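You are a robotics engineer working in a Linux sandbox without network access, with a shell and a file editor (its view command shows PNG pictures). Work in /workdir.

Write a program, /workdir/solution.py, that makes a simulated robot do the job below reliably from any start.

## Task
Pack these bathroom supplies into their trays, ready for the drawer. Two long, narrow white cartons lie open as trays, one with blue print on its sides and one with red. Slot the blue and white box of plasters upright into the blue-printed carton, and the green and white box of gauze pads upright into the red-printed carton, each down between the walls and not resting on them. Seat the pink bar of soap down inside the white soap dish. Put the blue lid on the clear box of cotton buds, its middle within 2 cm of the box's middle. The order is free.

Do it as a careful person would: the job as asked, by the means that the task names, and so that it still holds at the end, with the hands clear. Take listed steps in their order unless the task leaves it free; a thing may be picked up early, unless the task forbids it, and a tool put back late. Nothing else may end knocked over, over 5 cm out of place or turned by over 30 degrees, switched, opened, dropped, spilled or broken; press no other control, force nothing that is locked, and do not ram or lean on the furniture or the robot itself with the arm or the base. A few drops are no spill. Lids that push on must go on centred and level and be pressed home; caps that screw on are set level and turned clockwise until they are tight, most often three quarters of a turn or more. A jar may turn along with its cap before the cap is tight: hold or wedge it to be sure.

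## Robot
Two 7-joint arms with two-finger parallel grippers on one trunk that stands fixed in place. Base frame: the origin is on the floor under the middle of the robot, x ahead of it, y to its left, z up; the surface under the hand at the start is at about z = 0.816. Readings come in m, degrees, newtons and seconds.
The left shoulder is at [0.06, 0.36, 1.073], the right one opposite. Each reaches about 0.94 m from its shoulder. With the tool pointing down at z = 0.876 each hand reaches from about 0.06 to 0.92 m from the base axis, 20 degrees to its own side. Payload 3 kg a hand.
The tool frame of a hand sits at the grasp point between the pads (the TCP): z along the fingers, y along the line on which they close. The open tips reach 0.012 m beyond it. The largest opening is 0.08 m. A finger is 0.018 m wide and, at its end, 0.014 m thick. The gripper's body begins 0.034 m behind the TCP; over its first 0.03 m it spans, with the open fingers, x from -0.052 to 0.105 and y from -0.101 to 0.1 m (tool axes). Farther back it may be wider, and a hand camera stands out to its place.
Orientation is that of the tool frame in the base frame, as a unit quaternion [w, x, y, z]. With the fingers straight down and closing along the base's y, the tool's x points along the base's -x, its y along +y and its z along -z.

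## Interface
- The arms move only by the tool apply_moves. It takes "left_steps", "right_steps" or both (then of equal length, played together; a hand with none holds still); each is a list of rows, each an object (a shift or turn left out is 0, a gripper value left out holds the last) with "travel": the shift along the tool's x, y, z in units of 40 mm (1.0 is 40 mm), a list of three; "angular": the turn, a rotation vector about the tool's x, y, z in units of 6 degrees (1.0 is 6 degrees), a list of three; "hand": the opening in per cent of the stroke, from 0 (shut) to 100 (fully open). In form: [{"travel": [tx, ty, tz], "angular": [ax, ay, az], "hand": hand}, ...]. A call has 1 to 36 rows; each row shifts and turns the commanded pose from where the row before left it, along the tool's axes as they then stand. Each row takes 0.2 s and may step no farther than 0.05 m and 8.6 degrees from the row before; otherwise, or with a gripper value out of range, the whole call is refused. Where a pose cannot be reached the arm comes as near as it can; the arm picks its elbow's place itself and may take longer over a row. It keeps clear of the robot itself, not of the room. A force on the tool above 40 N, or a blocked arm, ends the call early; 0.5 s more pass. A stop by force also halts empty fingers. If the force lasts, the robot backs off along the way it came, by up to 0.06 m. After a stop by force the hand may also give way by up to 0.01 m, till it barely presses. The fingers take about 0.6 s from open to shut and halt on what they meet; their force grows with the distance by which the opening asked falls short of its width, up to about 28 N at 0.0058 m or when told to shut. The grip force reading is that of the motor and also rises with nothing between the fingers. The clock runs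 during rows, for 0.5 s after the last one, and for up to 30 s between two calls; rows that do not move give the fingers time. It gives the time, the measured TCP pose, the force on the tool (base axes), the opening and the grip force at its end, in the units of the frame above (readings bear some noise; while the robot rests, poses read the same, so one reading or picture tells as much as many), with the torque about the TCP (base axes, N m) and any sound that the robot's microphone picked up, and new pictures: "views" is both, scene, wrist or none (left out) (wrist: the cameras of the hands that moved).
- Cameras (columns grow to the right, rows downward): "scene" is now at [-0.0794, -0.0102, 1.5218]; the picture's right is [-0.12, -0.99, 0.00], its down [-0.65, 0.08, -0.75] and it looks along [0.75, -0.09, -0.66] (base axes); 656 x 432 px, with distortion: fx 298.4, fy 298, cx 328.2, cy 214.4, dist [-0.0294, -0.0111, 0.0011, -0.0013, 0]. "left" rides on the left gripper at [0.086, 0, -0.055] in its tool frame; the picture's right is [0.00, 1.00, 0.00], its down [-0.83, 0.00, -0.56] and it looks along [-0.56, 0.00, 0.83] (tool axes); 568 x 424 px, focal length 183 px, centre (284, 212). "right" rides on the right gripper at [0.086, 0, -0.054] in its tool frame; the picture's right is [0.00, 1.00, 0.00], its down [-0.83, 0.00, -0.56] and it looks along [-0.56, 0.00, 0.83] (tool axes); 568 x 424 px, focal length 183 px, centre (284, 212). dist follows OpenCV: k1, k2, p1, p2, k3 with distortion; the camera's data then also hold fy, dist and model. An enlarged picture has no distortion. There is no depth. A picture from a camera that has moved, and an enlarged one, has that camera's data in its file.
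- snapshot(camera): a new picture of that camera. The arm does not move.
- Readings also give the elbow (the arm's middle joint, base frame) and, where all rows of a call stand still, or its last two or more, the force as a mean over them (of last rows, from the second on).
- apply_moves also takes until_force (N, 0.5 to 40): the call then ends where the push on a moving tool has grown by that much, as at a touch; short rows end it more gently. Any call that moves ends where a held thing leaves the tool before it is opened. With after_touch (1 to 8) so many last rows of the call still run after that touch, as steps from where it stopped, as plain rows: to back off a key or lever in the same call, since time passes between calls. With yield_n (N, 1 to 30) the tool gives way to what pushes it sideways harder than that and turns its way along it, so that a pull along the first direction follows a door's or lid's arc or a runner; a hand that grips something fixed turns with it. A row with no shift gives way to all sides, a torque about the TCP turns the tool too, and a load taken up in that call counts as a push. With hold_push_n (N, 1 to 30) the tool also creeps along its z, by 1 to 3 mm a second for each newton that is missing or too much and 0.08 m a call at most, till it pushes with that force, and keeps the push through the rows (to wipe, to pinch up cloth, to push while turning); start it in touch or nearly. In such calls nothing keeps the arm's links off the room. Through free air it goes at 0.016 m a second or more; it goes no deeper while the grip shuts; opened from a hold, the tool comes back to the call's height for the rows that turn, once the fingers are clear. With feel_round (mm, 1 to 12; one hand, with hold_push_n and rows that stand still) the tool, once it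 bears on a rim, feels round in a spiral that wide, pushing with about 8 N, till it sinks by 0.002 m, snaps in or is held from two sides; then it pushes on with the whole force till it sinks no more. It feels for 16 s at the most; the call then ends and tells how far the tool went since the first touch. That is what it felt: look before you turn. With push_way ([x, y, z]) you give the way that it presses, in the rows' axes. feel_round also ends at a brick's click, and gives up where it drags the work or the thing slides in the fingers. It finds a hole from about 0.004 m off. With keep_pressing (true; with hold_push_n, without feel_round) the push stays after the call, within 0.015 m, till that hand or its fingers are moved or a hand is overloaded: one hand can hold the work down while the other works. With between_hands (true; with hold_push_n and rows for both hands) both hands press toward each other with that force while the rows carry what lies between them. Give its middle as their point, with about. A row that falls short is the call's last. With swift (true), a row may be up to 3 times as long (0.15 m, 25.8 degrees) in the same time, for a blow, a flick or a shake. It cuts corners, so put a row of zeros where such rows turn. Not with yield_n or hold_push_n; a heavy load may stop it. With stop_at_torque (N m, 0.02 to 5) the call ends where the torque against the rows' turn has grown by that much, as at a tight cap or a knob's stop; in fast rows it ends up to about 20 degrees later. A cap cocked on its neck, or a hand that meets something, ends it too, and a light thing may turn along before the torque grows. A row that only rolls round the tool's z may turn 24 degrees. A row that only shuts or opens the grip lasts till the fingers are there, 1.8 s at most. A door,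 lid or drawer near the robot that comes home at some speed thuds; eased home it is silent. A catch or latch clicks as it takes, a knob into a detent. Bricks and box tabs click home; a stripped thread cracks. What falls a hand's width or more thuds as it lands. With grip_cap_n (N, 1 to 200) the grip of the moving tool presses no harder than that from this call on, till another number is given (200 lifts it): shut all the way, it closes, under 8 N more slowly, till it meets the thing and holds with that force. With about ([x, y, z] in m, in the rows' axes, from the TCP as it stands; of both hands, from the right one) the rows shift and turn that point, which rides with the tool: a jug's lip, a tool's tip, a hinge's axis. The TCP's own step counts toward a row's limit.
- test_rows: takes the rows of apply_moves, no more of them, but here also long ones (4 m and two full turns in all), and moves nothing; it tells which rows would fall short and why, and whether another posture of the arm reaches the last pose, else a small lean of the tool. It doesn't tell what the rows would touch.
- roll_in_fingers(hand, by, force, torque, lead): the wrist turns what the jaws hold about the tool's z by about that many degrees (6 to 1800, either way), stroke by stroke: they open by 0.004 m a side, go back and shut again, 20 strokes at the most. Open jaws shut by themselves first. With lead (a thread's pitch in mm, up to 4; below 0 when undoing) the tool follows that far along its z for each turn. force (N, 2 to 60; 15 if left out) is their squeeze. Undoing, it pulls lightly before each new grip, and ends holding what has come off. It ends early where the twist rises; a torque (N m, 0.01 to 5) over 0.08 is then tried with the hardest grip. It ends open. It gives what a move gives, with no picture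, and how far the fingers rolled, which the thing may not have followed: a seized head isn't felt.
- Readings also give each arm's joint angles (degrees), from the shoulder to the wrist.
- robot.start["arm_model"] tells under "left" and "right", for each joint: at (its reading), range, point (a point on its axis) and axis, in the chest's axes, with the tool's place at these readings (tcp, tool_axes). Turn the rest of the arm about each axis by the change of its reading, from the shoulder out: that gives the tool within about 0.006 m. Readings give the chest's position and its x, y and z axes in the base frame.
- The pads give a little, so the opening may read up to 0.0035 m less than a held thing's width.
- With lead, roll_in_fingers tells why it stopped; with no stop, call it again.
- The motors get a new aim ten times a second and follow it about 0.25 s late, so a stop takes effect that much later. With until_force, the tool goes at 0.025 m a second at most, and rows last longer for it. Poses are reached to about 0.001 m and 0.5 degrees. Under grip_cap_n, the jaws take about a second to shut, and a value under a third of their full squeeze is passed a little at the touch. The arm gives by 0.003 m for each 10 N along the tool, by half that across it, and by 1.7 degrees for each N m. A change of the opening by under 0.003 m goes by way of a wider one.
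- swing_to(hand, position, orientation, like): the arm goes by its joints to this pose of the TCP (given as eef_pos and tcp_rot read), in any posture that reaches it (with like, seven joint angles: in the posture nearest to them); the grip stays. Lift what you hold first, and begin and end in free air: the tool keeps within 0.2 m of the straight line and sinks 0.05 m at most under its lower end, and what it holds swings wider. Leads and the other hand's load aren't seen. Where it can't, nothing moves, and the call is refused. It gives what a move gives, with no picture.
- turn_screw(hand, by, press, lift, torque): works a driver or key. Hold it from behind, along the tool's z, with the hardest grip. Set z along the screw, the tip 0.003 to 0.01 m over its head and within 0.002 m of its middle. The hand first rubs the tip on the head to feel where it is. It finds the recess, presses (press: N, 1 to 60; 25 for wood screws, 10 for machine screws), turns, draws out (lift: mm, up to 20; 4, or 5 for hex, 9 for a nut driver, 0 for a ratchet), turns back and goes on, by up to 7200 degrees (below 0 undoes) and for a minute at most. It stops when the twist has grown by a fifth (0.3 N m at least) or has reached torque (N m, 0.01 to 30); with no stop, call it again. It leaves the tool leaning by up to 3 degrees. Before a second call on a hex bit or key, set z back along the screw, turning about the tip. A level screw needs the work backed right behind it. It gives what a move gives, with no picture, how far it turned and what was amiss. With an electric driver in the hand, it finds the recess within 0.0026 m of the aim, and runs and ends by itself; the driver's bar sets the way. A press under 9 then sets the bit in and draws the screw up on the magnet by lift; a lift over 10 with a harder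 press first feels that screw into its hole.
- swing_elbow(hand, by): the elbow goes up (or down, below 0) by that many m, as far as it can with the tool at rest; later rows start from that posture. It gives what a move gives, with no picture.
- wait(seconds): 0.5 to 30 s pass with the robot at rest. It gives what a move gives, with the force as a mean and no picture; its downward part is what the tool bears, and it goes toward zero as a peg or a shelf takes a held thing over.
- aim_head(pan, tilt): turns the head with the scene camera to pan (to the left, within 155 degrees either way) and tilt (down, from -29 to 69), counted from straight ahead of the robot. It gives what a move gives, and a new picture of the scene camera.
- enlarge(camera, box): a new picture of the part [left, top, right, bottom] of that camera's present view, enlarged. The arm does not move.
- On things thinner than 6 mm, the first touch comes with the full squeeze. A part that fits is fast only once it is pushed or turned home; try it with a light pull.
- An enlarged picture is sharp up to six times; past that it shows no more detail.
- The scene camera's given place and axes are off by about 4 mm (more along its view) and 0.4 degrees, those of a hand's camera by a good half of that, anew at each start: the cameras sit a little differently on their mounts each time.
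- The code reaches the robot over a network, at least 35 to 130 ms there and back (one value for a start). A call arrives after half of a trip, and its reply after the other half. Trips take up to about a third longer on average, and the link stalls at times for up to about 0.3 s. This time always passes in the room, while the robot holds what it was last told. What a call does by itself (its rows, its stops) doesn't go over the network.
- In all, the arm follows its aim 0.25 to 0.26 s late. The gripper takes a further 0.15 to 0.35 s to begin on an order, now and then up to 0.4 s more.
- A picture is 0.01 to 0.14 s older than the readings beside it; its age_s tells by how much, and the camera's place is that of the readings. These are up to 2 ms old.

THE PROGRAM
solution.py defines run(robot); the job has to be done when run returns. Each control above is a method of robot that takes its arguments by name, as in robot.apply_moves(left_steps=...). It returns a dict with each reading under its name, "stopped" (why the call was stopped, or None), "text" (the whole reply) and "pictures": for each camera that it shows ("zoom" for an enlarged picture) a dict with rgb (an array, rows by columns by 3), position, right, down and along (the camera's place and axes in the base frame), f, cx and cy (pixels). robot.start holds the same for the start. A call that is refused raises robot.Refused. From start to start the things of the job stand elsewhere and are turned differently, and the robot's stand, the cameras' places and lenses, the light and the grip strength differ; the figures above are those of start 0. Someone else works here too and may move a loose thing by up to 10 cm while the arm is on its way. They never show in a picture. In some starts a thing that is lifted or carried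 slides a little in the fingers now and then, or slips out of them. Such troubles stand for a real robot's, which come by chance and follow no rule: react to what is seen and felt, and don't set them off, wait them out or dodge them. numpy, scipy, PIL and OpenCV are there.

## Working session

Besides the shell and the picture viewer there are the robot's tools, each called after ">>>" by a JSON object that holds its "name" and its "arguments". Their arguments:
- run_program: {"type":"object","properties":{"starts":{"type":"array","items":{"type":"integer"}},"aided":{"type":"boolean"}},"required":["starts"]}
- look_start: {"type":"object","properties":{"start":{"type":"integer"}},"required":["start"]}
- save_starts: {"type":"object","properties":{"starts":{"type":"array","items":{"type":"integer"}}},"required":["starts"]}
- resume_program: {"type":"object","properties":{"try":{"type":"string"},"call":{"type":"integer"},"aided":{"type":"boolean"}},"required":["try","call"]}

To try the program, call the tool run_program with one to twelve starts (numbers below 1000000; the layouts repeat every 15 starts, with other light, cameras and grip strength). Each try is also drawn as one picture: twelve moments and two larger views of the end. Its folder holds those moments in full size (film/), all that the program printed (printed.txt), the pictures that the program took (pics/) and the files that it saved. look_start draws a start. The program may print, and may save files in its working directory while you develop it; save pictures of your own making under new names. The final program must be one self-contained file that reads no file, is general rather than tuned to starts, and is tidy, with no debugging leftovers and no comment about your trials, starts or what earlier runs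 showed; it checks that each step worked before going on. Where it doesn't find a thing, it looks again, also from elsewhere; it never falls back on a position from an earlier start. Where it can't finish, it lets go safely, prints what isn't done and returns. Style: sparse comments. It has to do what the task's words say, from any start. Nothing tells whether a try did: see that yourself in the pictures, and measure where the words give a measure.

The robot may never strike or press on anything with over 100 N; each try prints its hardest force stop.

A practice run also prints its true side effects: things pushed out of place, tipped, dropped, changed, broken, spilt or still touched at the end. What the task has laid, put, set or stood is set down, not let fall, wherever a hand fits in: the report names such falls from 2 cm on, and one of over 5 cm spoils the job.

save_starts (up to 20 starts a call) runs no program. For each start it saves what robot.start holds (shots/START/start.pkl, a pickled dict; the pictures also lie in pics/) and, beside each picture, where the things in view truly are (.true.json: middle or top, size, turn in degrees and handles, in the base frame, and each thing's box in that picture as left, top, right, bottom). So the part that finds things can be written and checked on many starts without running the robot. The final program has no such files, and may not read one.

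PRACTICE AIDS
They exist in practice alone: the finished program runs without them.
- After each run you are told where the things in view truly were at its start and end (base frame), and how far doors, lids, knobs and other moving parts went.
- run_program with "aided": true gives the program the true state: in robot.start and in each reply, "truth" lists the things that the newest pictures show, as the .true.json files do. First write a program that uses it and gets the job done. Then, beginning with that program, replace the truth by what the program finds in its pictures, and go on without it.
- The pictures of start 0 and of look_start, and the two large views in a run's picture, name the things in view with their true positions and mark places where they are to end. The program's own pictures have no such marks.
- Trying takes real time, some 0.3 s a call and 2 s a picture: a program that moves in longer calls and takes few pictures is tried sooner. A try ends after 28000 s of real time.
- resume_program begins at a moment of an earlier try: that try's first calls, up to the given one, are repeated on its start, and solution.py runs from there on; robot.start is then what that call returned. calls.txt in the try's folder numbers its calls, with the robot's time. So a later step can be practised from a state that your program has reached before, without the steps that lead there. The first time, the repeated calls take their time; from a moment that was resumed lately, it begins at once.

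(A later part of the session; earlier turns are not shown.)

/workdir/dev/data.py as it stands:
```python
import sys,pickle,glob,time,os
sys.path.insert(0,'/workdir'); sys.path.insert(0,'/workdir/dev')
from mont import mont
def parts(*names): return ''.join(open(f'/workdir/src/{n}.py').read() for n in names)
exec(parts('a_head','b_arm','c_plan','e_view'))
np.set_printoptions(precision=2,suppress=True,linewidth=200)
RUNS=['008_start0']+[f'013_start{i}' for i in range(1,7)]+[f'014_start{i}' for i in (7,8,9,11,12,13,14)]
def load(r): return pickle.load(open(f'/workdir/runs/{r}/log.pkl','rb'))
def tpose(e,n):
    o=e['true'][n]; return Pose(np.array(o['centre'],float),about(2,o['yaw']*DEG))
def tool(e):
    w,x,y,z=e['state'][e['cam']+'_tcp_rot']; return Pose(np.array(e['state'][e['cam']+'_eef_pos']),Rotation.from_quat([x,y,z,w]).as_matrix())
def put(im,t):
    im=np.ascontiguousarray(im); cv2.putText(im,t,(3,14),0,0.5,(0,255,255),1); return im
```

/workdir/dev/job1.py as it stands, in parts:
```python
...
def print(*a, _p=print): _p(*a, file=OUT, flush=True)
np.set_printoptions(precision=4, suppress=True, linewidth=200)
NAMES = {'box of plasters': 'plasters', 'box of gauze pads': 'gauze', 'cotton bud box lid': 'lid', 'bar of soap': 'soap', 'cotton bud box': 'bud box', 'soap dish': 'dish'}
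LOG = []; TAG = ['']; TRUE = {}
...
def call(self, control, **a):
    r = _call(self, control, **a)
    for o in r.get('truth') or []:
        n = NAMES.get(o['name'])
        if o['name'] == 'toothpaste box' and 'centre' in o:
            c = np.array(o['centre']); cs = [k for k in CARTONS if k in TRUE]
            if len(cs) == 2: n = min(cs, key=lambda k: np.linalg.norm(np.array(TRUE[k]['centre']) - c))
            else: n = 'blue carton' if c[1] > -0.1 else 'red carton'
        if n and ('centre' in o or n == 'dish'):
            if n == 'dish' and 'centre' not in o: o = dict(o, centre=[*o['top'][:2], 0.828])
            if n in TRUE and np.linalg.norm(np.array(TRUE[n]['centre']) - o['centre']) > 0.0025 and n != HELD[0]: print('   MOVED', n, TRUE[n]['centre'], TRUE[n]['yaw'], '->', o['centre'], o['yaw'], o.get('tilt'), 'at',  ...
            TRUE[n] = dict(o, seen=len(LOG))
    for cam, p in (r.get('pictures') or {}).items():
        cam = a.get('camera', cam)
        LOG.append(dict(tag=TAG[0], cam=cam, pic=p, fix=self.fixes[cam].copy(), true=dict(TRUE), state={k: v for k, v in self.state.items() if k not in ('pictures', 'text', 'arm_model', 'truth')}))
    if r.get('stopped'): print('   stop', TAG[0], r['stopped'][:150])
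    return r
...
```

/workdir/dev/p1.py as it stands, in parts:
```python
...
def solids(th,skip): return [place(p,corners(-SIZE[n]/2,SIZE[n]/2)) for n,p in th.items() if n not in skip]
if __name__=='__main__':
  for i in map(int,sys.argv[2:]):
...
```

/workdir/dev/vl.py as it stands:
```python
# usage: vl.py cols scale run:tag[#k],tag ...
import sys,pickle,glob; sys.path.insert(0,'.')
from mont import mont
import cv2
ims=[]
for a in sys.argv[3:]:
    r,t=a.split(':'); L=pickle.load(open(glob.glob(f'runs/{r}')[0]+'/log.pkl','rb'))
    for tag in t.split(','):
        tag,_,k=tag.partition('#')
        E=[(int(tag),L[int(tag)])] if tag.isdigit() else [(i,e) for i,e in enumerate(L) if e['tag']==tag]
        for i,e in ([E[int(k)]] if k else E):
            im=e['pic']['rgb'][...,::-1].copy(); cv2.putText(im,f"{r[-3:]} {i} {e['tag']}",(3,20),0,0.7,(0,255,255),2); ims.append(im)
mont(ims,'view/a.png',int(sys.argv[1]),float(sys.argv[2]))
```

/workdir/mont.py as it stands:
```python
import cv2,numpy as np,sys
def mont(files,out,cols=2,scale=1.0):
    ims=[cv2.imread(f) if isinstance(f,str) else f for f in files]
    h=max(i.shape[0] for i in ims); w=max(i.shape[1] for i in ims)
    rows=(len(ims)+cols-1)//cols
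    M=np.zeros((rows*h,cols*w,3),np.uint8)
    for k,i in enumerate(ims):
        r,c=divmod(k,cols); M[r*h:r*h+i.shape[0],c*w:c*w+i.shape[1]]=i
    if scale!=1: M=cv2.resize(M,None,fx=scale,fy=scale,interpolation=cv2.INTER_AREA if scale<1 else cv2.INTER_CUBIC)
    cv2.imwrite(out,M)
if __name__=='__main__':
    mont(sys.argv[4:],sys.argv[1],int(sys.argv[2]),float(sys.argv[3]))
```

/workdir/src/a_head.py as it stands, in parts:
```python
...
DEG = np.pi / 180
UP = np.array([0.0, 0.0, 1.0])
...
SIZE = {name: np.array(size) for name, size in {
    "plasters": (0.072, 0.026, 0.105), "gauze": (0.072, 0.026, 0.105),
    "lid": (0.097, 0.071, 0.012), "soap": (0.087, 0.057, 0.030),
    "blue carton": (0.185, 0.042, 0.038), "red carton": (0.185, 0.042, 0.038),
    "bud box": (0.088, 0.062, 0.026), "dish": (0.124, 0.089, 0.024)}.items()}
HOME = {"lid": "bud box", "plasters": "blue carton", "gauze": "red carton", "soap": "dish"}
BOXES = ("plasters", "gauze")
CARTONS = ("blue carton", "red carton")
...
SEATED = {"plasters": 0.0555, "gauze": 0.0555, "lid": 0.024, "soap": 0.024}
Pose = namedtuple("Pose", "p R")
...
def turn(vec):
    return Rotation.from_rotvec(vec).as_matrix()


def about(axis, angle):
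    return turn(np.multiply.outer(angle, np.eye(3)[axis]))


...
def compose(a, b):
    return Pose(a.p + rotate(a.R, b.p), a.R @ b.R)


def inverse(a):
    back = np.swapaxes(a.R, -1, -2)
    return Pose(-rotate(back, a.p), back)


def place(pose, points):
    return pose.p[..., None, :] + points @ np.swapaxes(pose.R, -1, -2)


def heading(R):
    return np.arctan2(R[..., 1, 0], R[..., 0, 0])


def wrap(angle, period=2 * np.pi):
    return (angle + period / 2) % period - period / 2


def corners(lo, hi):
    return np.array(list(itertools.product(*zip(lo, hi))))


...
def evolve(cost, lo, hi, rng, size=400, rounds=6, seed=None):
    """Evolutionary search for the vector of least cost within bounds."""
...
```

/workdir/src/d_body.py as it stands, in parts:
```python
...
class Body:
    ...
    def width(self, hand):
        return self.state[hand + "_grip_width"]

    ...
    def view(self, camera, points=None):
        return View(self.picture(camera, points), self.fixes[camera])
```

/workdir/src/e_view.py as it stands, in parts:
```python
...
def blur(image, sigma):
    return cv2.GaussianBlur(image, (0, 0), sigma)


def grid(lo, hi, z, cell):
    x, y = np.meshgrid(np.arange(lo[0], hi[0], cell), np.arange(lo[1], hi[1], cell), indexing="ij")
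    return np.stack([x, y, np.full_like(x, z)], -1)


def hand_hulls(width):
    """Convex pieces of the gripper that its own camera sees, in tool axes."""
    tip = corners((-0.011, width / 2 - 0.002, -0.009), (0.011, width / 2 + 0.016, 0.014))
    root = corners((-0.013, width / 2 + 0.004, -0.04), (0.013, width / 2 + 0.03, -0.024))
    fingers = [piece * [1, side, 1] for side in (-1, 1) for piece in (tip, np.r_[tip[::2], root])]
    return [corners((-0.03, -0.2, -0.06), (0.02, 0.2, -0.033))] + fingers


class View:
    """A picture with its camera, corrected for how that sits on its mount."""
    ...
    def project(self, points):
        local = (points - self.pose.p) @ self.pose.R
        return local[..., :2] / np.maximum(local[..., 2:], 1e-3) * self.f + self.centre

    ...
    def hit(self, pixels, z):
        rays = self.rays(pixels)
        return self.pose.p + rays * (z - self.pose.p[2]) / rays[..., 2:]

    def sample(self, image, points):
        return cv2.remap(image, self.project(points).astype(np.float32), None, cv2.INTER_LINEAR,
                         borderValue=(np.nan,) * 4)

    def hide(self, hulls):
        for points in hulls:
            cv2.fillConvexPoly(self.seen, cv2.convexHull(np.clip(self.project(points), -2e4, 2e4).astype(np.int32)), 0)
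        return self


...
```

View /workdir/view/a.png

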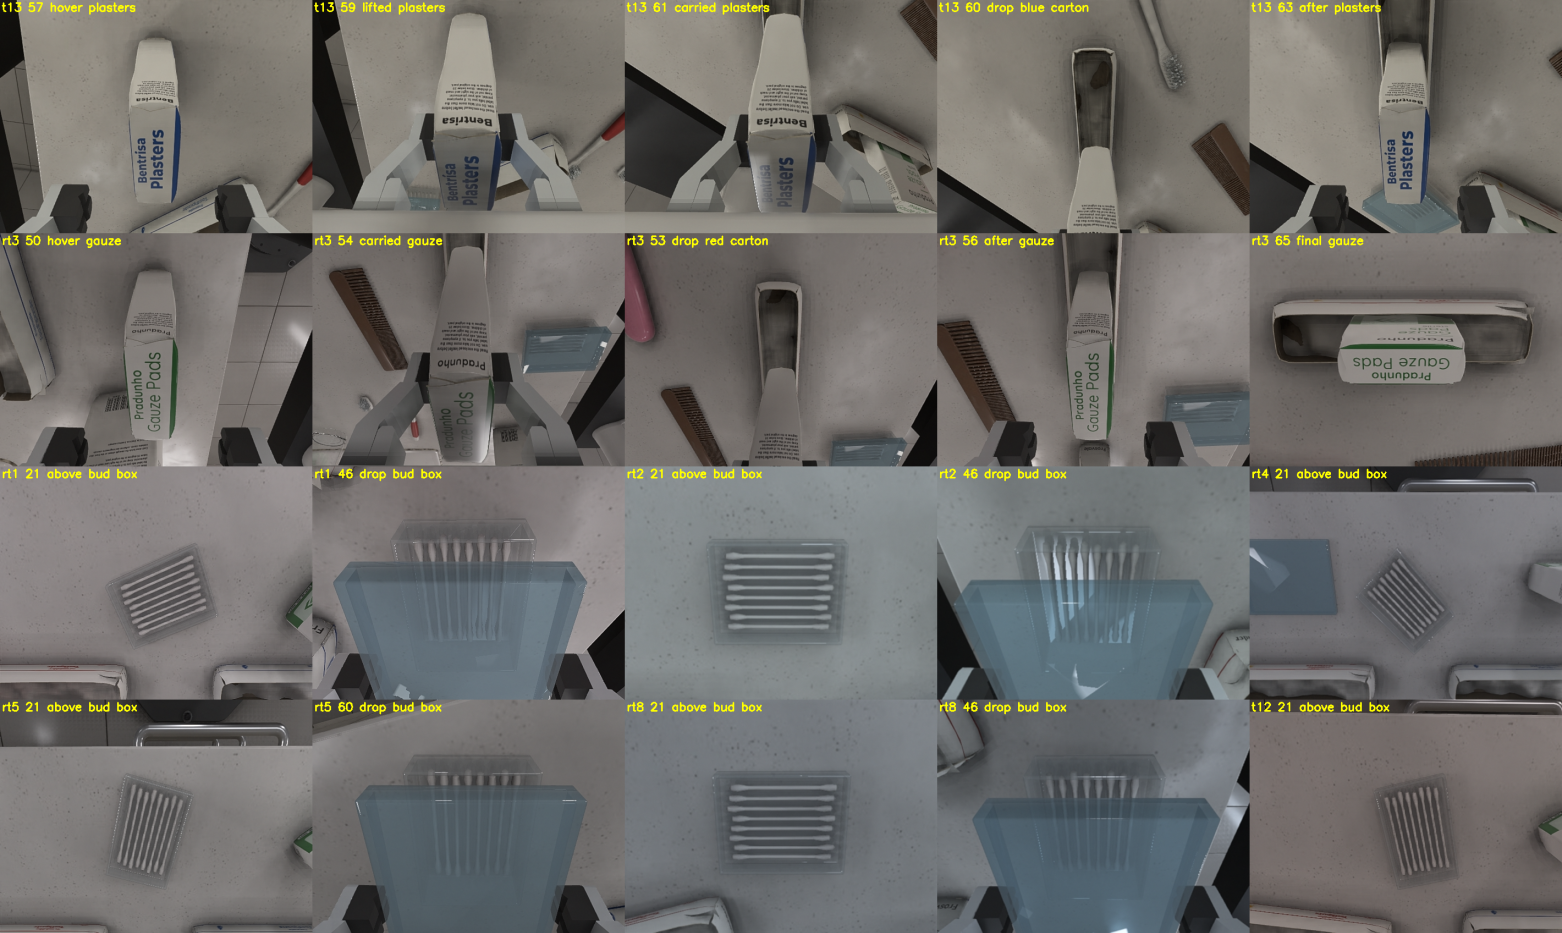

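```bash
cd /workdir; cat > src/f_find.py <<'E'
# ---------------------------------------------------------------- finding things

# A mark is a run of edge points with outward normals. Just inside it (by `inner` at most) the picture's
# log colour should exceed that just outside (by `outer` at most) along the direction `colour`.
Mark = namedtuple("Mark", "points normals inner outer colour")
Fit = namedtuple("Fit", "pose score share")
LIGHT = np.ones(3) / 3
PINK, BLUE, GREEN = np.array([1, -1, 0.0]), np.array([-1, 0, 1.0]), np.array([-0.8, 1, -0.2])


def spaced(polygon, count, axis):
    """Even points round a convex polygon, with outward normals square to the axis."""
    sides = np.roll(polygon, -1, 0) - polygon
    lengths = np.linalg.norm(sides, axis=1)
    at = (np.arange(count) + 0.5) / count * lengths.sum()
    k = np.searchsorted(np.cumsum(lengths), at)
    points = polygon[k] + sides[k] * (1 - (np.cumsum(lengths)[k] - at) / lengths[k])[:, None]
    normals = np.cross(sides[k], axis(points))
    normals *= np.sign(np.sum(normals * (points - polygon.mean(0)), 1, keepdims=True))
    return points, normals / np.linalg.norm(normals, axis=1, keepdims=True)


def rim(length, width, radius, z, count):
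    angle = (np.arange(24) + 0.5) * np.pi / 12
    out = np.c_[np.cos(angle), np.sin(angle)]
    ring = np.sign(out) * [length / 2 - radius, width / 2 - radius] + radius * out
    return spaced(np.c_[ring, np.full(len(ring), z)], count, lambda points: UP)


def edge(a, b, normal, count):
    return np.linspace(a, b, count), np.tile(normal, (count, 1))


def stripes(at, half_length, half_width, z, count):
    """Both edges of bars that run along x."""
    edges = [edge((-half_length, y + side * half_width, z), (half_length, y + side * half_width, z), (0, side, 0), count)
             for y in at for side in (-1, 1)]
    return [np.concatenate(part) for part in zip(*edges)]


def box_marks(ink):
    top, ink = SIZE["gauze"][2] / 2, 4 * ink - 1.5 * LIGHT
    return [Mark(*edge((-0.027, -0.0093, top), (0.027, -0.0093, top), (0, 1, 0), 24), 0.0012, 0.0025, ink),
            Mark(*edge((-0.019, -0.0037, top), (0.019, -0.0037, top), (0, -1, 0), 12), 0.003, 0.003, ink),
            Mark(*edge((-0.035, -0.006, top), (-0.035, 0.007, top), (-1, 0, 0), 8), 0.005, 0.005, 8 * LIGHT),
            Mark(*edge((0.035, -0.006, top), (0.035, 0.007, top), (1, 0, 0), 8), 0.005, 0.005, 8 * LIGHT),
            Mark(*edge((-0.028, 0.012, top), (0.028, 0.012, top), (0, 1, 0), 10), 0.0012, 0.005, 8 * LIGHT)]


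def soap_shape():
    around, over = np.meshgrid(np.linspace(0, 2 * np.pi, 64, endpoint=False), np.linspace(-1.5, 1.5, 21))
    unit = np.stack([np.cos(around) * np.cos(over), np.sin(around) * np.cos(over), np.sin(over)], -1).reshape(-1, 3)
    return unit / np.linalg.norm(unit, 3.4, axis=1, keepdims=True) * SIZE["soap"] / 2


CARTON_MARKS = [Mark(*rim(0.174, 0.0315, 0.004, 0.019, 80), 0.004, 0.004, -3 * LIGHT)]
MARKS = {
    "plasters": box_marks(BLUE / 2), "gauze": box_marks(GREEN), "lid": [], "soap": [],
    "blue carton": CARTON_MARKS, "red carton": CARTON_MARKS,
    "bud box": [Mark(*stripes((np.arange(8) - 3.5) * 0.0064, 0.03, 0.0013, -0.0065, 4), 0.0013, 0.002, 8 * LIGHT)],
    "dish": [Mark(*rim(0.124, 0.089, 0.025, 0.0115, 64), 0.0012, 0.003, 8 * LIGHT),
             Mark(rim(0.119, 0.084, 0.0225, 0.0115, 48)[0], -rim(0.119, 0.084, 0.0225, 0.0115, 48)[1], 0.0012, 0.003, 12 * LIGHT)]}
# Convex shapes whose outline stands out by its colour.
SHAPES = {"lid": (corners(-SIZE["lid"] / 2, SIZE["lid"] / 2), 7 * BLUE), "soap": (soap_shape(), 4 * PINK),
          "bud box": (corners((-0.0432, -0.0305, -0.013), (0.0432, 0.0305, 0.013)), -25 * LIGHT)}


def outline(name, pose, margin=0.0):
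    half = SIZE[name] / 2 + [margin, margin, 0]
    return place(pose, corners(-half, half))


def probes(name, pose, view, gap):
    """Pairs of points inside and outside the thing's edges, in its own axes, and their colours."""
    marks = MARKS[name]
    if name in SHAPES:
        shape, colour = SHAPES[name]
        eye = compose(inverse(pose), view.pose).p
        hull = cv2.convexHull(view.project(place(pose, shape)).astype(np.float32), returnPoints=False)[:, 0]
        marks = marks + [Mark(*spaced(shape[hull], 64, lambda points: points - eye), gap, gap, colour)]
    return [np.concatenate(part) for part in zip(*[
        (m.points - m.normals * min(gap, m.inner), m.points + m.normals * min(gap, m.outer),
         np.tile(m.colour, (len(m.points), 1))) for m in marks])]


def log_colour(view, point, sigma):
    """The picture in log colour, blurred by a length at the given point; nan where it is hidden."""
    pixels = sigma * view.f / max((point - view.pose.p) @ view.pose.R[:, 2], 0.03)
    image = np.log(blur(view.rgb.astype(np.float32), max(pixels, 0.6)) + 6)
    image[view.seen == 0] = np.nan
    return image


def saturate(x):
    return x / np.sqrt(1 + x * x)


def nudged(pose, steps):
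    """Shifts and turns in the thing's own axes."""
    return compose(pose, Pose(steps[..., :3], turn(steps[..., 3:])))


def refine(name, pose, view, freedom, rng):
    """Fits a thing's edges to a picture, within the given shifts and turns of a first guess."""
    freedom = np.array(freedom, float)
    for gap, scale in ((0.003, 1), (0.0015, 0.3), (0.0007, 0.12)):
        inside, outside, colours = probes(name, pose, view, gap)
        image = log_colour(view, pose.p, min(gap / 2, 0.0008))

        def responses(poses):
            contrast = view.sample(image, place(poses, inside)) - view.sample(image, place(poses, outside))
            return saturate(np.einsum("kpc,pc->kp", contrast, colours))

        steps, _ = evolve(lambda s: -np.nan_to_num(responses(nudged(pose, s)), nan=0.25).mean(1),
                          -freedom * scale, freedom * scale, rng, 400 if scale == 1 else 120, 6)
        pose = nudged(pose, steps)
    return judge(name, pose, view)


def judge(name, pose, view):
    inside, outside, colours = probes(name, pose, view, 0.0018)
    image = log_colour(view, pose.p, 0.0006)
    contrast = view.sample(image, place(pose, inside)[None]) - view.sample(image, place(pose, outside)[None])
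    response = saturate(np.sum(contrast[0] * colours, 1))
    seen = np.isfinite(response)
    return Fit(pose, response[seen].sum() / max(seen.sum(), 8), seen.mean())


def sweep(name, view, middle, reach, count, cell=0.002):
    """The likeliest level poses of a thing within reach of a point, at that point's height."""
    pad = int(np.hypot(*SIZE[name][:2]) / 2 / cell) + 12
    level = middle[2] + probes(name, Pose(middle, np.eye(3)), view, 0.003)[0][:, 2].mean()
    ground = grid(middle - reach - pad * cell, middle + reach + pad * cell, level, cell)
    plan = view.sample(log_colour(view, middle, 0.0008), ground)
    rows, columns = np.array(ground.shape[:2]) - 2 * pad
    yaws = np.arange(0, 360 if name in BOXES else 180, 5) * DEG
    scores, layers = np.zeros((len(yaws), rows, columns), np.float32), {}
    for score, yaw in zip(scores, yaws):
        pose = Pose(middle, about(2, yaw))
        inside, outside, colours = probes(name, pose, view, 0.003)
        cells = [np.clip(np.round((view.hit(view.project(place(pose, points)), level) - middle)[:, :2] / cell), -pad, pad)
                 .astype(int) + pad for points in (inside, outside)]
        for (i, j), (k, m), colour in zip(*cells, colours):
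            if tuple(colour) not in layers:
                layers[tuple(colour)] = plan @ colour.astype(np.float32)
            layer = layers[tuple(colour)]
            contrast = saturate(layer[i:i + rows, j:j + columns] - layer[k:k + rows, m:m + columns])
            score += cv2.patchNaNs(contrast, 0.1)
    best, found = scores.max(0), []
    for _ in range(count):
        i, j = np.unravel_index(best.argmax(), best.shape)
        found.append(Pose(np.r_[ground[i + pad, j + pad, :2], middle[2]], about(2, yaws[scores[:, i, j].argmax()])))
        cv2.circle(best, (int(j), int(i)), int(0.015 / cell), -1e3, -1)
    return found


def level_freedom(shift, yaw):
    return shift, shift, 0, 0, 0, yaw * DEG


def search(name, view, middle, reach, rng, count=3):
    fits = [refine(name, pose, view, level_freedom(0.004, 5), rng) for pose in sweep(name, view, middle, reach, count)]
    return sorted(fits, key=lambda fit: -fit.score * min(fit.share / 0.6, 1))

E
cat > dev/t1.py <<'E'
exec(open('/workdir/dev/data.py').read()); exec(parts('f_find'))
rng=np.random.default_rng(0)
def err(n,p,t):
    d=(p.p-t.p)@t.R*1e3; return np.r_[d[:2],wrap(heading(p.R)-heading(t.R),2*np.pi if n in BOXES else np.pi)/DEG]
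def mk(e,n,held=None):
    v=View(e['pic'],e['fix'])
    if e['cam']!='scene': v.hide([place(tool(e),h) for h in hand_hulls(e['state'][e['cam']+'_grip_width'])])
    v.hide([outline(b,tpose(e,b),0.003) for b in BOXES if b!=n and b!=held and n not in BOXES and b in e['true']])
    if held: v.hide([outline(held,tpose(e,held),0.003)])
    return v
if __name__=='__main__':
  kinds=sys.argv[1].split(','); names=sys.argv[2].split(',') if len(sys.argv)>2 else list(SIZE); R={}
  for r in RUNS:
    for i,e in enumerate(load(r)):
        kind,_,n=e['tag'].partition(' ')
        if kind not in kinds or n not in names: continue
        t=tpose(e,n); held={h:k for k,h in HOME.items()}[n] if kind=='drop' else None
        v=mk(e,n,held); t0=time.time()
        if kind in('above','final'): F=search(n,v,t.p+[0.013,-0.011,0],0.05,rng)
        else: F=[refine(n,nudged(t,np.array([0.002,-0.002,0,0,0,2*DEG])),v,level_freedom(0.005,5),rng)]
        far=[f.score for f in F[1:] if np.linalg.norm(f.pose.p-F[0].pose.p)>0.01]
        R.setdefault((kind,n),[]).append(np.r_[err(n,F[0].pose,t),F[0].score,F[0].share,max(far+[0]),time.time()-t0,RUNS.index(r),i])
  for k,a in R.items():
    a=np.array(a); print(k,'mean',a[:,:3].mean(0),'sd',a[:,:3].std(0),'max',np.abs(a[:,:3]).max(0),'score %.2f..%.2f share %.2f rival %.2f t %.1f'%(a[:,3].min(),a[:,3].max(),a[:,4].min(),a[:,5].max(),a[:,6].mean()))
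    if os.environ.get('V'): print(a)
E
python3 dev/t1.py above,hover,drop,after,final
```

```text
('above', 'plasters') mean [ 0.62 -0.41  0.03] sd [1.78 0.5  0.37] max [5.25 1.09 0.82] score 0.70..0.91 share 1.00 rival 0.61 t 0.2
('above', 'gauze') mean [ 0.07 -0.53 -0.01] sd [1.26 0.45 0.29] max [3.24 1.4  0.59] score 0.56..0.86 share 1.00 rival 0.60 t 0.2
('above', 'blue carton') mean [ 0.1   0.32 -0.1 ] sd [0.48 0.49 0.22] max [0.98 1.09 0.66] score 0.63..0.83 share 1.00 rival 0.69 t 0.2
('above', 'bud box') mean [ 0.31  0.81 -0.04] sd [1.09 0.63 0.32] max [1.89 1.93 0.6 ] score 0.74..0.92 share 1.00 rival 0.70 t 0.3
('above', 'red carton') mean [-1.4  -1.05  0.32] sd [0.63 0.64 0.15] max [2.25 2.07 0.47] score 0.59..0.78 share 1.00 rival 0.64 t 0.2
('above', 'lid') mean [-0.   -0.29 -0.  ] sd [0.58 0.59 0.1 ] max [1.25 1.33 0.17] score 0.79..0.83 share 1.00 rival 0.45 t 0.2
('above', 'soap') mean [ 0.   -0.15 -0.07] sd [0.78 0.49 0.41] max [1.43 0.99 0.72] score 0.70..0.75 share 1.00 rival 0.28 t 0.2
('above', 'dish') mean [-0.07 -0.25 -0.  ] sd [1.12 1.25 0.31] max [2.91 2.19 0.61] score 0.71..0.83 share 1.00 rival 0.44 t 0.2
('hover', 'soap') mean [ 0.17 -0.15 -0.51] sd [0.93 0.55 0.75] max [1.79 1.34 1.59] score 0.66..0.74 share 1.00 rival 0.00 t 0.0
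('drop', 'dish') mean [ 0.07 -0.37  0.29] sd [1.19 1.04 0.96] max [2.4  2.12 2.18] score 0.73..0.95 share 0.25 rival 0.00 t 0.1
('after', 'soap') mean [ 0.66  0.08 -0.2 ] sd [0.89 0.79 0.63] max [2.04 1.99 1.2 ] score 0.71..0.77 share 1.00 rival 0.00 t 0.0
('hover', 'lid') mean [-0.35 -0.41  0.07] sd [0.68 0.59 0.21] max [1.3  1.83 0.5 ] score 0.75..0.82 share 0.55 rival 0.00 t 0.0
('drop', 'bud box') mean [-0.79  0.79  0.03] sd [2.34 0.72 1.76] max [5.94 2.09 4.22] score 0.55..0.94 share 0.17 rival 0.00 t 0.1
('after', 'lid') mean [-0.05 -0.2   0.05] sd [0.64 0.56 0.2 ] max [1.32 1.51 0.47] score 0.79..0.82 share 1.00 rival 0.00 t 0.0
('hover', 'gauze') mean [ 0.1  -0.58  0.34] sd [1.52 0.57 0.57] max [3.71 1.52 1.31] score 0.47..0.81 share 1.00 rival 0.00 t 0.0
('drop', 'red carton') mean [-1.39  0.11  1.5 ] sd [0.51 1.5  0.98] max [2.17 2.51 3.52] score 0.55..0.91 share 0.33 rival 0.00 t 0.0
('after', 'gauze') mean [-0.04 -0.39  0.22] sd [2.52 0.56 0.46] max [4.52 1.47 0.85] score 0.36..0.77 share 1.00 rival 0.00 t 0.0
('hover', 'plasters') mean [-0.36 -0.58 -0.23] sd [1.3  0.42 0.66] max [2.22 1.35 1.33] score 0.57..0.83 share 1.00 rival 0.00 t 0.0
('drop', 'blue carton') mean [0.39 0.05 0.18] sd [0.61 0.88 0.93] max [1.22 1.81 2.47] score 0.44..0.93 share 0.26 rival 0.00 t 0.0
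('after', 'plasters') mean [-0.34 -0.16  0.03] sd [1.51 0.47 0.58] max [2.61 0.89 0.96] score 0.49..0.74 share 1.00 rival 0.00 t 0.0
('final', 'plasters') mean [-0.08 -0.36 -0.1 ] sd [0.63 0.61 0.3 ] max [1.15 1.08 0.91] score 0.68..0.92 share 1.00 rival 0.72 t 0.2
('final', 'gauze') mean [-0.34 -0.29 -0.06] sd [0.64 0.72 0.24] max [1.37 1.45 0.52] score 0.63..0.86 share 1.00 rival 0.64 t 0.2
('final', 'lid') mean [-0.05 -0.18  0.06] sd [0.59 0.48 0.18] max [1.01 1.06 0.51] score 0.81..0.85 share 1.00 rival 0.45 t 0.2
('final', 'soap') mean [ 0.45  0.03 -0.13] sd [0.99 0.51 0.75] max [2.03 1.28 1.7 ] score 0.66..0.75 share 1.00 rival 0.32 t 0.2
```

```bash
cd /workdir; cat > dev/t2.py <<'E'
exec(open('/workdir/dev/t1.py').read().split("if __name__")[0])
Z={n:0.816+SIZE[n][2]/2 for n in SIZE}
names=sys.argv[1].split(','); last=len(sys.argv)>2
for n in names:
  rows=[]
  for r in RUNS:
    L=load(r); T=[e for e in L if e['tag']=='tile']; T=T[-5:] if last else T[:5]; F=[]; t0=time.time(); ref=T[-1] if last else L[25]
    for e in T:
        v=View(e['pic']); 
        if n not in BOXES: v.hide([outline(b,tpose(ref,b),0.004) for b in BOXES])
        z=0.816+SEATED[n] if last and n in SEATED else Z[n]
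        F+=search(n,v,v.hit(v.centre,z),0.22,rng,3)
    F.sort(key=lambda f:-f.score*min(f.share/0.6,1)); ts=[tpose(ref,k) for k in (CARTONS if 'carton' in n else [n])]
    d=np.array([[np.linalg.norm((f.pose.p-t.p)[:2]) for t in ts] for f in F]); S=np.array([f.score*min(f.share/0.6,1) for f in F])
    good=[S[d[:,k]<0.022].max(initial=0) for k in range(len(ts))]; bad=np.where(d.min(1)>0.05,S,0); k=bad.argmax()
    rows.append(f"{r[-2:]}:{'/'.join('%.2f'%g for g in good)}|{bad[k]:.2f}"+(f"@{F[k].pose.p[:2]}" if bad[k]>min(good)-0.1 else '')+f" e{d[0].min()*1e3:.0f}")
  print(n,'t %.1f'%(time.time()-t0),'; '.join(rows))
E
python3 dev/t2.py "plasters,gauze,blue carton,lid,soap,bud box,dish"
```

```text
plasters t 1.9 t0:0.00|0.76@[0.38 0.07] e138; t1:0.00|0.73@[ 0.42 -0.01] e181; t2:0.00|0.76@[ 0.34 -0.01] e139; t3:0.00|0.75@[0.39 0.05] e106; t4:0.00|0.46@[0.4  0.03] e205; t5:0.00|0.70@[0.35 0.07] e94; t6:0.00|0.47@[ 0.4 -0.1] e356; t7:0.00|0.47@[ 0.44 -0.22] e450; t8:0.00|0.56@[ 0.38 -0.23] e459; t9:0.00|0.48@[ 0.72 -0.09] e475; 11:0.00|0.67@[0.37 0.07] e116; 12:0.00|0.73@[ 0.3  -0.01] e195; 13:0.00|0.75@[ 0.35 -0.  ] e157; 14:0.00|0.67@[ 0.43 -0.01] e125
gauze t 1.8 t0:0.84|0.54 e11; t1:0.81|0.56 e8; t2:0.84|0.47 e7; t3:0.83|0.54 e7; t4:0.00|0.47@[ 0.48 -0.34] e462; t5:0.78|0.53 e5; t6:0.00|0.47@[ 0.4 -0.1] e253; t7:0.00|0.48@[ 0.44 -0.22] e302; t8:0.00|0.54@[ 0.38 -0.23] e339; t9:0.00|0.47@[ 0.72 -0.09] e424; 11:0.76|0.49 e9; 12:0.81|0.53 e9; 13:0.83|0.49 e6; 14:0.75|0.48 e6
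blue carton t 1.6 t0:0.85/0.83|0.56 e12; t1:0.85/0.87|0.48 e11; t2:0.85/0.85|0.67 e6; t3:0.84/0.79|0.55 e5; t4:0.74/0.82|0.57 e7; t5:0.85/0.83|0.66 e5; t6:0.00/0.83|0.63@[ 0.56 -0.06] e15; t7:0.00/0.80|0.66@[0.56 0.04] e7; t8:0.65/0.82|0.56@[ 0.56 -0.09] e6; t9:0.00/0.83|0.64@[ 0.56 -0.05] e9; 11:0.84/0.79|0.54 e8; 12:0.86/0.84|0.41 e7; 13:0.86/0.84|0.65 e5; 14:0.86/0.88|0.48 e7
lid t 1.3 t0:0.77|0.39 e12; t1:0.00|0.43@[ 0.6  -0.33] e261; t2:0.00|0.35@[ 0.55 -0.32] e172; t3:0.00|0.42@[0.6  0.05] e464; t4:0.78|0.38 e6; t5:0.00|0.39@[ 0.65 -0.1 ] e429; t6:0.81|0.40 e18; t7:0.37|0.38@[ 0.58 -0.12] e291; t8:0.00|0.37@[ 0.54 -0.29] e196; t9:0.76|0.38 e7; 11:0.74|0.38 e9; 12:0.00|0.35@[ 0.73 -0.33] e423; 13:0.00|0.39@[0.61 0.07] e688; 14:0.00|0.36@[ 0.61 -0.04] e539
soap t 1.4 t0:0.58|0.42 e11; t1:0.69|0.40 e13; t2:0.73|0.36 e9; t3:0.70|0.31 e10; t4:0.18|0.42@[ 0.62 -0.28] e382; t5:0.61|0.41 e4; t6:0.69|0.43 e16; t7:0.62|0.29 e6; t8:0.68|0.43 e6; t9:0.63|0.41 e18; 11:0.60|0.41 e13; 12:0.00|0.37@[ 0.52 -0.38] e407; 13:0.62|0.43 e8; 14:0.69|0.37 e9
bud box t 2.4 t0:0.82|0.41 e13; t1:0.92|0.45 e8; t2:0.79|0.46 e11; t3:0.91|0.41 e7; t4:0.90|0.37 e6; t5:0.79|0.44 e6; t6:0.89|0.41 e12; t7:0.87|0.39 e7; t8:0.82|0.41 e8; t9:0.80|0.48 e8; 11:0.86|0.43 e7; 12:0.92|0.43 e7; 13:0.78|0.44 e4; 14:0.91|0.43 e6
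dish t 2.1 t0:0.00|0.35@[ 0.75 -0.17] e90; t1:0.00|0.33@[0.64 0.01] e318; t2:0.00|0.36@[0.6  0.03] e346; t3:0.00|0.31@[0.64 0.05] e274; t4:0.00|0.33@[ 0.38 -0.08] e448; t5:0.00|0.37@[0.49 0.  ] e372; t6:0.00|0.37@[ 0.42 -0.09] e450; t7:0.00|0.30@[ 0.33 -0.07] e562; t8:0.00|0.25@[ 0.75 -0.02] e89; t9:0.00|0.31@[ 0.6  -0.36] e368; 11:0.00|0.32@[0.59 0.05] e324; 12:0.00|0.29@[0.61 0.01] e360; 13:0.00|0.32@[0.58 0.02] e333; 14:0.00|0.30@[0.56 0.01] e359
```

```bash
cd /workdir; python3 dev/vl.py 3 0.6 "013_start5:0,1,2,3,4,5"
```

```text
(no output)
```

View /workdir/view/a.png

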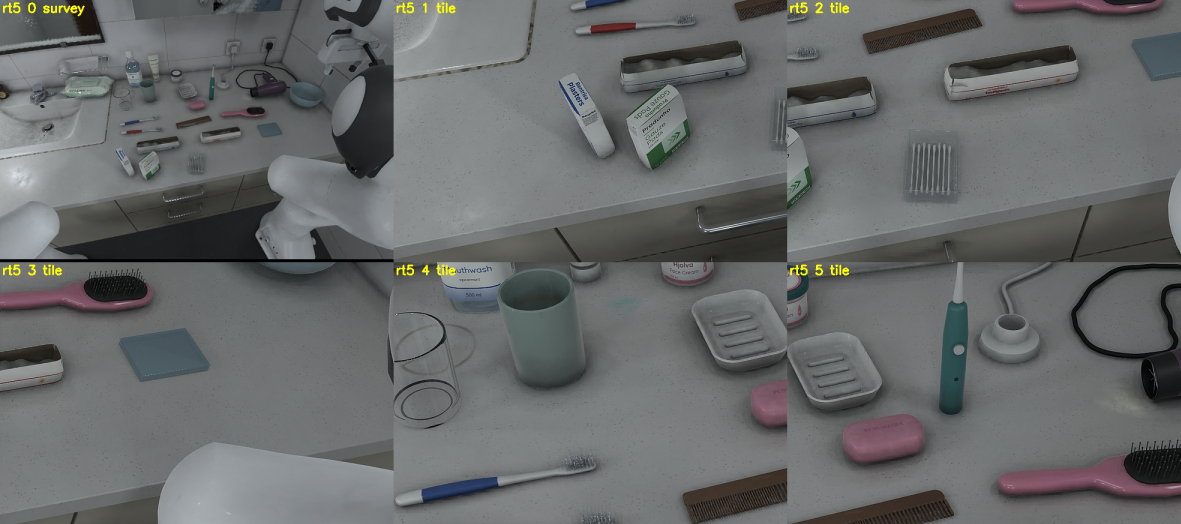

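```bash
cd /workdir; sed -i 's/v.hit(v.centre,z)/v.hit(np.array(v.seen.shape[::-1])\/2,z)/' dev/t2.py; python3 dev/t2.py "plasters,gauze,blue carton,lid,soap,bud box,dish"; python3 dev/vl.py 3 0.6 "014_start13:3" "014_start12:3" "014_start14:3"
```

```text
plasters t 2.2 t0:0.79|0.76@[0.38 0.07] e12; t1:0.81|0.72@[ 0.42 -0.01] e6; t2:0.86|0.75 e6; t3:0.85|0.75 e8; t4:0.86|0.76@[0.36 0.1 ] e7; t5:0.88|0.70 e3; t6:0.90|0.75 e10; t7:0.78|0.75@[0.39 0.09] e6; t8:0.88|0.74 e9; t9:0.81|0.71 e10; 11:0.83|0.67 e8; 12:0.86|0.73 e9; 13:0.83|0.75@[ 0.35 -0.  ] e6; 14:0.82|0.62 e8
gauze t 2.2 t0:0.84|0.73 e11; t1:0.80|0.75@[0.42 0.17] e8; t2:0.84|0.81@[0.37 0.13] e7; t3:0.83|0.79@[0.42 0.15] e7; t4:0.84|0.81@[0.38 0.23] e6; t5:0.78|0.84@[0.38 0.16] e102; t6:0.83|0.86@[0.4  0.25] e108; t7:0.82|0.71 e5; t8:0.81|0.84@[0.4  0.24] e132; t9:0.79|0.75@[0.4  0.26] e8; 11:0.76|0.77@[0.39 0.19] e129; 12:0.81|0.81@[0.32 0.18] e189; 13:0.83|0.78@[0.39 0.14] e6; 14:0.75|0.77@[0.46 0.12] e139
blue carton t 1.6 t0:0.85/0.83|0.56 e12; t1:0.85/0.86|0.41 e11; t2:0.85/0.85|0.51 e8; t3:0.84/0.79|0.46 e5; t4:0.84/0.82|0.57 e10; t5:0.85/0.83|0.45 e5; t6:0.85/0.83|0.60 e13; t7:0.87/0.80|0.55 e6; t8:0.85/0.82|0.56 e9; t9:0.81/0.82|0.63 e9; 11:0.84/0.79|0.43 e8; 12:0.86/0.84|0.57 e7; 13:0.86/0.84|0.57 e5; 14:0.86/0.88|0.48 e7
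lid t 1.3 t0:0.77|0.36 e12; t1:0.71|0.43 e11; t2:0.76|0.47 e8; t3:0.76|0.42 e8; t4:0.78|0.37 e6; t5:0.76|0.48 e6; t6:0.80|0.37 e18; t7:0.74|0.38 e8; t8:0.79|0.37 e4; t9:0.80|0.37 e5; 11:0.74|0.46 e9; 12:0.64|0.38 e9; 13:0.77|0.46 e7; 14:0.78|0.38 e6
soap t 1.3 t0:0.59|0.36 e11; t1:0.69|0.47 e13; t2:0.73|0.43 e9; t3:0.71|0.45 e10; t4:0.71|0.36 e11; t5:0.61|0.36 e4; t6:0.69|0.38 e16; t7:0.64|0.31 e6; t8:0.68|0.43 e6; t9:0.64|0.40 e17; 11:0.60|0.41 e13; 12:0.72|0.33 e12; 13:0.62|0.42 e8; 14:0.69|0.44 e9
bud box t 2.6 t0:0.75|0.50 e14; t1:0.92|0.46 e8; t2:0.92|0.46 e7; t3:0.91|0.41 e7; t4:0.89|0.46 e5; t5:0.80|0.46 e6; t6:0.89|0.50 e12; t7:0.84|0.49 e7; t8:0.80|0.52 e4; t9:0.82|0.56 e8; 11:0.86|0.43 e7; 12:0.92|0.45 e8; 13:0.78|0.45 e4; 14:0.92|0.46 e6
dish t 2.2 t0:0.71|0.43 e11; t1:0.59|0.38 e15; t2:0.73|0.34 e11; t3:0.61|0.46 e12; t4:0.75|0.43 e9; t5:0.73|0.37 e5; t6:0.70|0.40 e18; t7:0.74|0.40 e6; t8:0.71|0.34 e7; t9:0.64|0.38 e18; 11:0.64|0.35 e16; 12:0.71|0.28 e13; 13:0.74|0.37 e8; 14:0.76|0.38 e10
```

View /workdir/view/a.png

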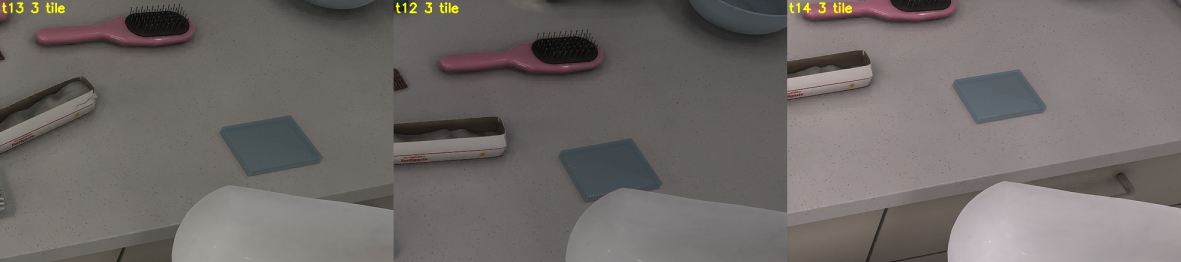

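```bash
cd /workdir; python3 - <<'E'
s=open('src/f_find.py').read()
s=s.replace('''PINK, BLUE, GREEN = np.array([1, -1, 0.0]), np.array([-1, 0, 1.0]), np.array([-0.8, 1, -0.2])''','''PINK, BLUE, GREEN = np.array([1, -1, 0.0]), np.array([-1, 0, 1.0]), np.array([0, 1, -1.0])''')
s=s.replace("4 * ink - 1.5 * LIGHT","6 * ink - LIGHT").replace("box_marks(BLUE / 2)","box_marks(-GREEN)")
s+='''
def print_hues(pose, view):
    """How much redder (or, below 0, bluer) than the card each spot on a carton's visible walls is."""
    image, hues = log_colour(view, pose.p, 0.0004), [np.zeros(1)]
    eye = compose(inverse(pose), view.pose).p
    for along, out in ((0, 1), (1, 0)):
        half = np.array([0.089, 0.02, 0.013])
        if abs(eye[out]) - half[out] > 0.25 * eye[2]:
            wall = np.zeros((int(half[along] * 3400), 48, 3))
            wall[..., along] = np.linspace(-0.85, 0.85, len(wall))[:, None] * half[along]
            wall[..., out], wall[..., 2] = np.sign(eye[out]) * half[out], np.linspace(-half[2], half[2], 48)
            hue = -view.sample(image, place(pose, wall)) @ BLUE
            hue = hue[np.isfinite(hue)]
            if len(hue):
                hues.append(hue - np.median(hue))
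    return np.concatenate(hues)
'''
open('src/f_find.py','w').write(s)
E
python3 dev/t2.py "plasters,gauze"; python3 dev/t1.py above,hover,after plasters,gauze
cat > dev/t3.py <<'E'
exec(open('/workdir/dev/t1.py').read().split("if __name__")[0])
for r in RUNS:
    L=load(r); ref=L[25]; out=[]
    for n in CARTONS:
        t=tpose(ref,n); F=[]
        for e in L[1:4]:
            v=View(e['pic']); v.hide([outline(b,tpose(ref,b),0.012) for b in BOXES])
            f=search(n,v,t.p,0.03,rng,1)[0]; F.append((f.share*f.score,f,v))
        _,f,v=max(F,key=lambda a:a[0]); h=print_hues(f.pose,v)
        e=[e for e in L if e['tag']=='above '+n][0]; h2=print_hues(t,mk(e,n))
        out.append(f"{n[:4]} n{len(h)} {np.percentile(h,[0.5,99.5])} {np.mean(h>0.1)*100:.1f}/{np.mean(h<-0.1)*100:.1f} hand n{len(h2)} {np.percentile(h2,[0.5,99.5])}")
    print(r[-2:],' | '.join(out))
E
python3 dev/t3.py
```

```text
plasters t 1.9 t0:0.81|0.58 e12; t1:0.83|0.55 e6; t2:0.88|0.51 e6; t3:0.88|0.69 e8; t4:0.89|0.53 e7; t5:0.90|0.48 e3; t6:0.92|0.66 e10; t7:0.81|0.54 e6; t8:0.90|0.55 e9; t9:0.84|0.54 e10; 11:0.86|0.50 e8; 12:0.89|0.50 e9; 13:0.85|0.67 e6; 14:0.84|0.52 e8
gauze t 2.0 t0:0.85|0.54 e11; t1:0.81|0.61 e8; t2:0.84|0.56 e7; t3:0.83|0.56 e7; t4:0.84|0.60 e6; t5:0.78|0.56 e5; t6:0.84|0.57 e12; t7:0.83|0.57 e5; t8:0.81|0.68 e8; t9:0.79|0.53 e8; 11:0.76|0.54 e9; 12:0.81|0.55 e9; 13:0.84|0.68 e6; 14:0.76|0.62 e6
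('above', 'plasters') mean [ 0.64 -0.42  0.03] sd [1.78 0.5  0.39] max [5.26 1.08 0.94] score 0.72..0.93 share 1.00 rival 0.63 t 0.2
('above', 'gauze') mean [ 0.07 -0.54 -0.04] sd [1.26 0.45 0.26] max [3.26 1.4  0.55] score 0.56..0.86 share 1.00 rival 0.59 t 0.2
('hover', 'gauze') mean [-0.12 -0.6   0.39] sd [1.2  0.56 0.58] max [2.22 1.54 1.3 ] score 0.55..0.81 share 1.00 rival 0.00 t 0.0
('after', 'gauze') mean [-0.06 -0.4   0.27] sd [2.52 0.56 0.51] max [4.53 1.47 1.17] score 0.36..0.77 share 1.00 rival 0.00 t 0.0
('hover', 'plasters') mean [-0.36 -0.6  -0.22] sd [1.3  0.43 0.69] max [2.24 1.36 1.33] score 0.59..0.86 share 1.00 rival 0.00 t 0.0
('after', 'plasters') mean [-0.35 -0.22 -0.02] sd [1.51 0.48 0.6 ] max [2.6  1.08 1.07] score 0.52..0.80 share 1.00 rival 0.00 t 0.0
t0 blue n7297 [-0.54  0.02] 0.0/6.5 hand n1 [0. 0.] | red  n14497 [-0.01  0.58] 20.0/0.0 hand n1 [0. 0.]
t1 blue n5697 [-0.64  0.01] 0.0/9.5 hand n1 [0. 0.] | red  n17761 [-0.01  0.58] 17.1/0.0 hand n1 [0. 0.]
t2 blue n8162 [-0.59  0.01] 0.0/11.2 hand n1 [0. 0.] | red  n17761 [-0.01  0.49] 16.6/0.0 hand n1 [0. 0.]
t3 blue n7031 [-0.47  0.01] 0.0/2.1 hand n1 [0. 0.] | red  n14497 [-0.01  0.49] 16.1/0.0 hand n1 [0. 0.]
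t4 blue n14497 [-0.33  0.01] 0.0/12.2 hand n1 [0. 0.] | red  n14497 [-0.01  0.54] 19.9/0.0 hand n1 [0. 0.]
t5 blue n11867 [-0.41  0.01] 0.0/9.6 hand n1 [0. 0.] | red  n14497 [-0.01  0.56] 20.7/0.0 hand n1 [0. 0.]
t6 blue n8948 [-0.51  0.01] 0.0/10.2 hand n1 [0. 0.] | red  n14497 [-0.01  0.59] 21.2/0.0 hand n1 [0. 0.]
t7 blue n8259 [-0.38  0.02] 0.0/1.7 hand n1 [0. 0.] | red  n14497 [-0.01  0.48] 15.8/0.0 hand n1 [0. 0.]
t8 blue n5398 [-0.73  0.01] 0.0/12.5 hand n1 [0. 0.] | red  n17761 [-0.01  0.49] 17.0/0.0 hand n1 [0. 0.]
t9 blue n10186 [-0.35  0.01] 0.0/4.7 hand n1 [0. 0.] | red  n14497 [-0.01  0.5 ] 15.8/0.0 hand n1 [0. 0.]
11 blue n6439 [-0.49  0.02] 0.0/2.2 hand n1 [0. 0.] | red  n14497 [-0.01  0.51] 17.0/0.0 hand n1 [0. 0.]
12 blue n9041 [-0.45  0.02] 0.0/6.3 hand n1 [0. 0.] | red  n14497 [-0.02  0.56] 18.3/0.0 hand n1 [0. 0.]
13 blue n15883 [-0.42  0.03] 0.0/10.6 hand n1 [0. 0.] | red  n17761 [-0.02  0.4 ] 15.0/0.0 hand n1 [0. 0.]
14 blue n6576 [-0.56  0.01] 0.0/6.7 hand n1 [0. 0.] | red  n17761 [-0.01  0.52] 15.3/0.0 hand n1 [0. 0.]
```

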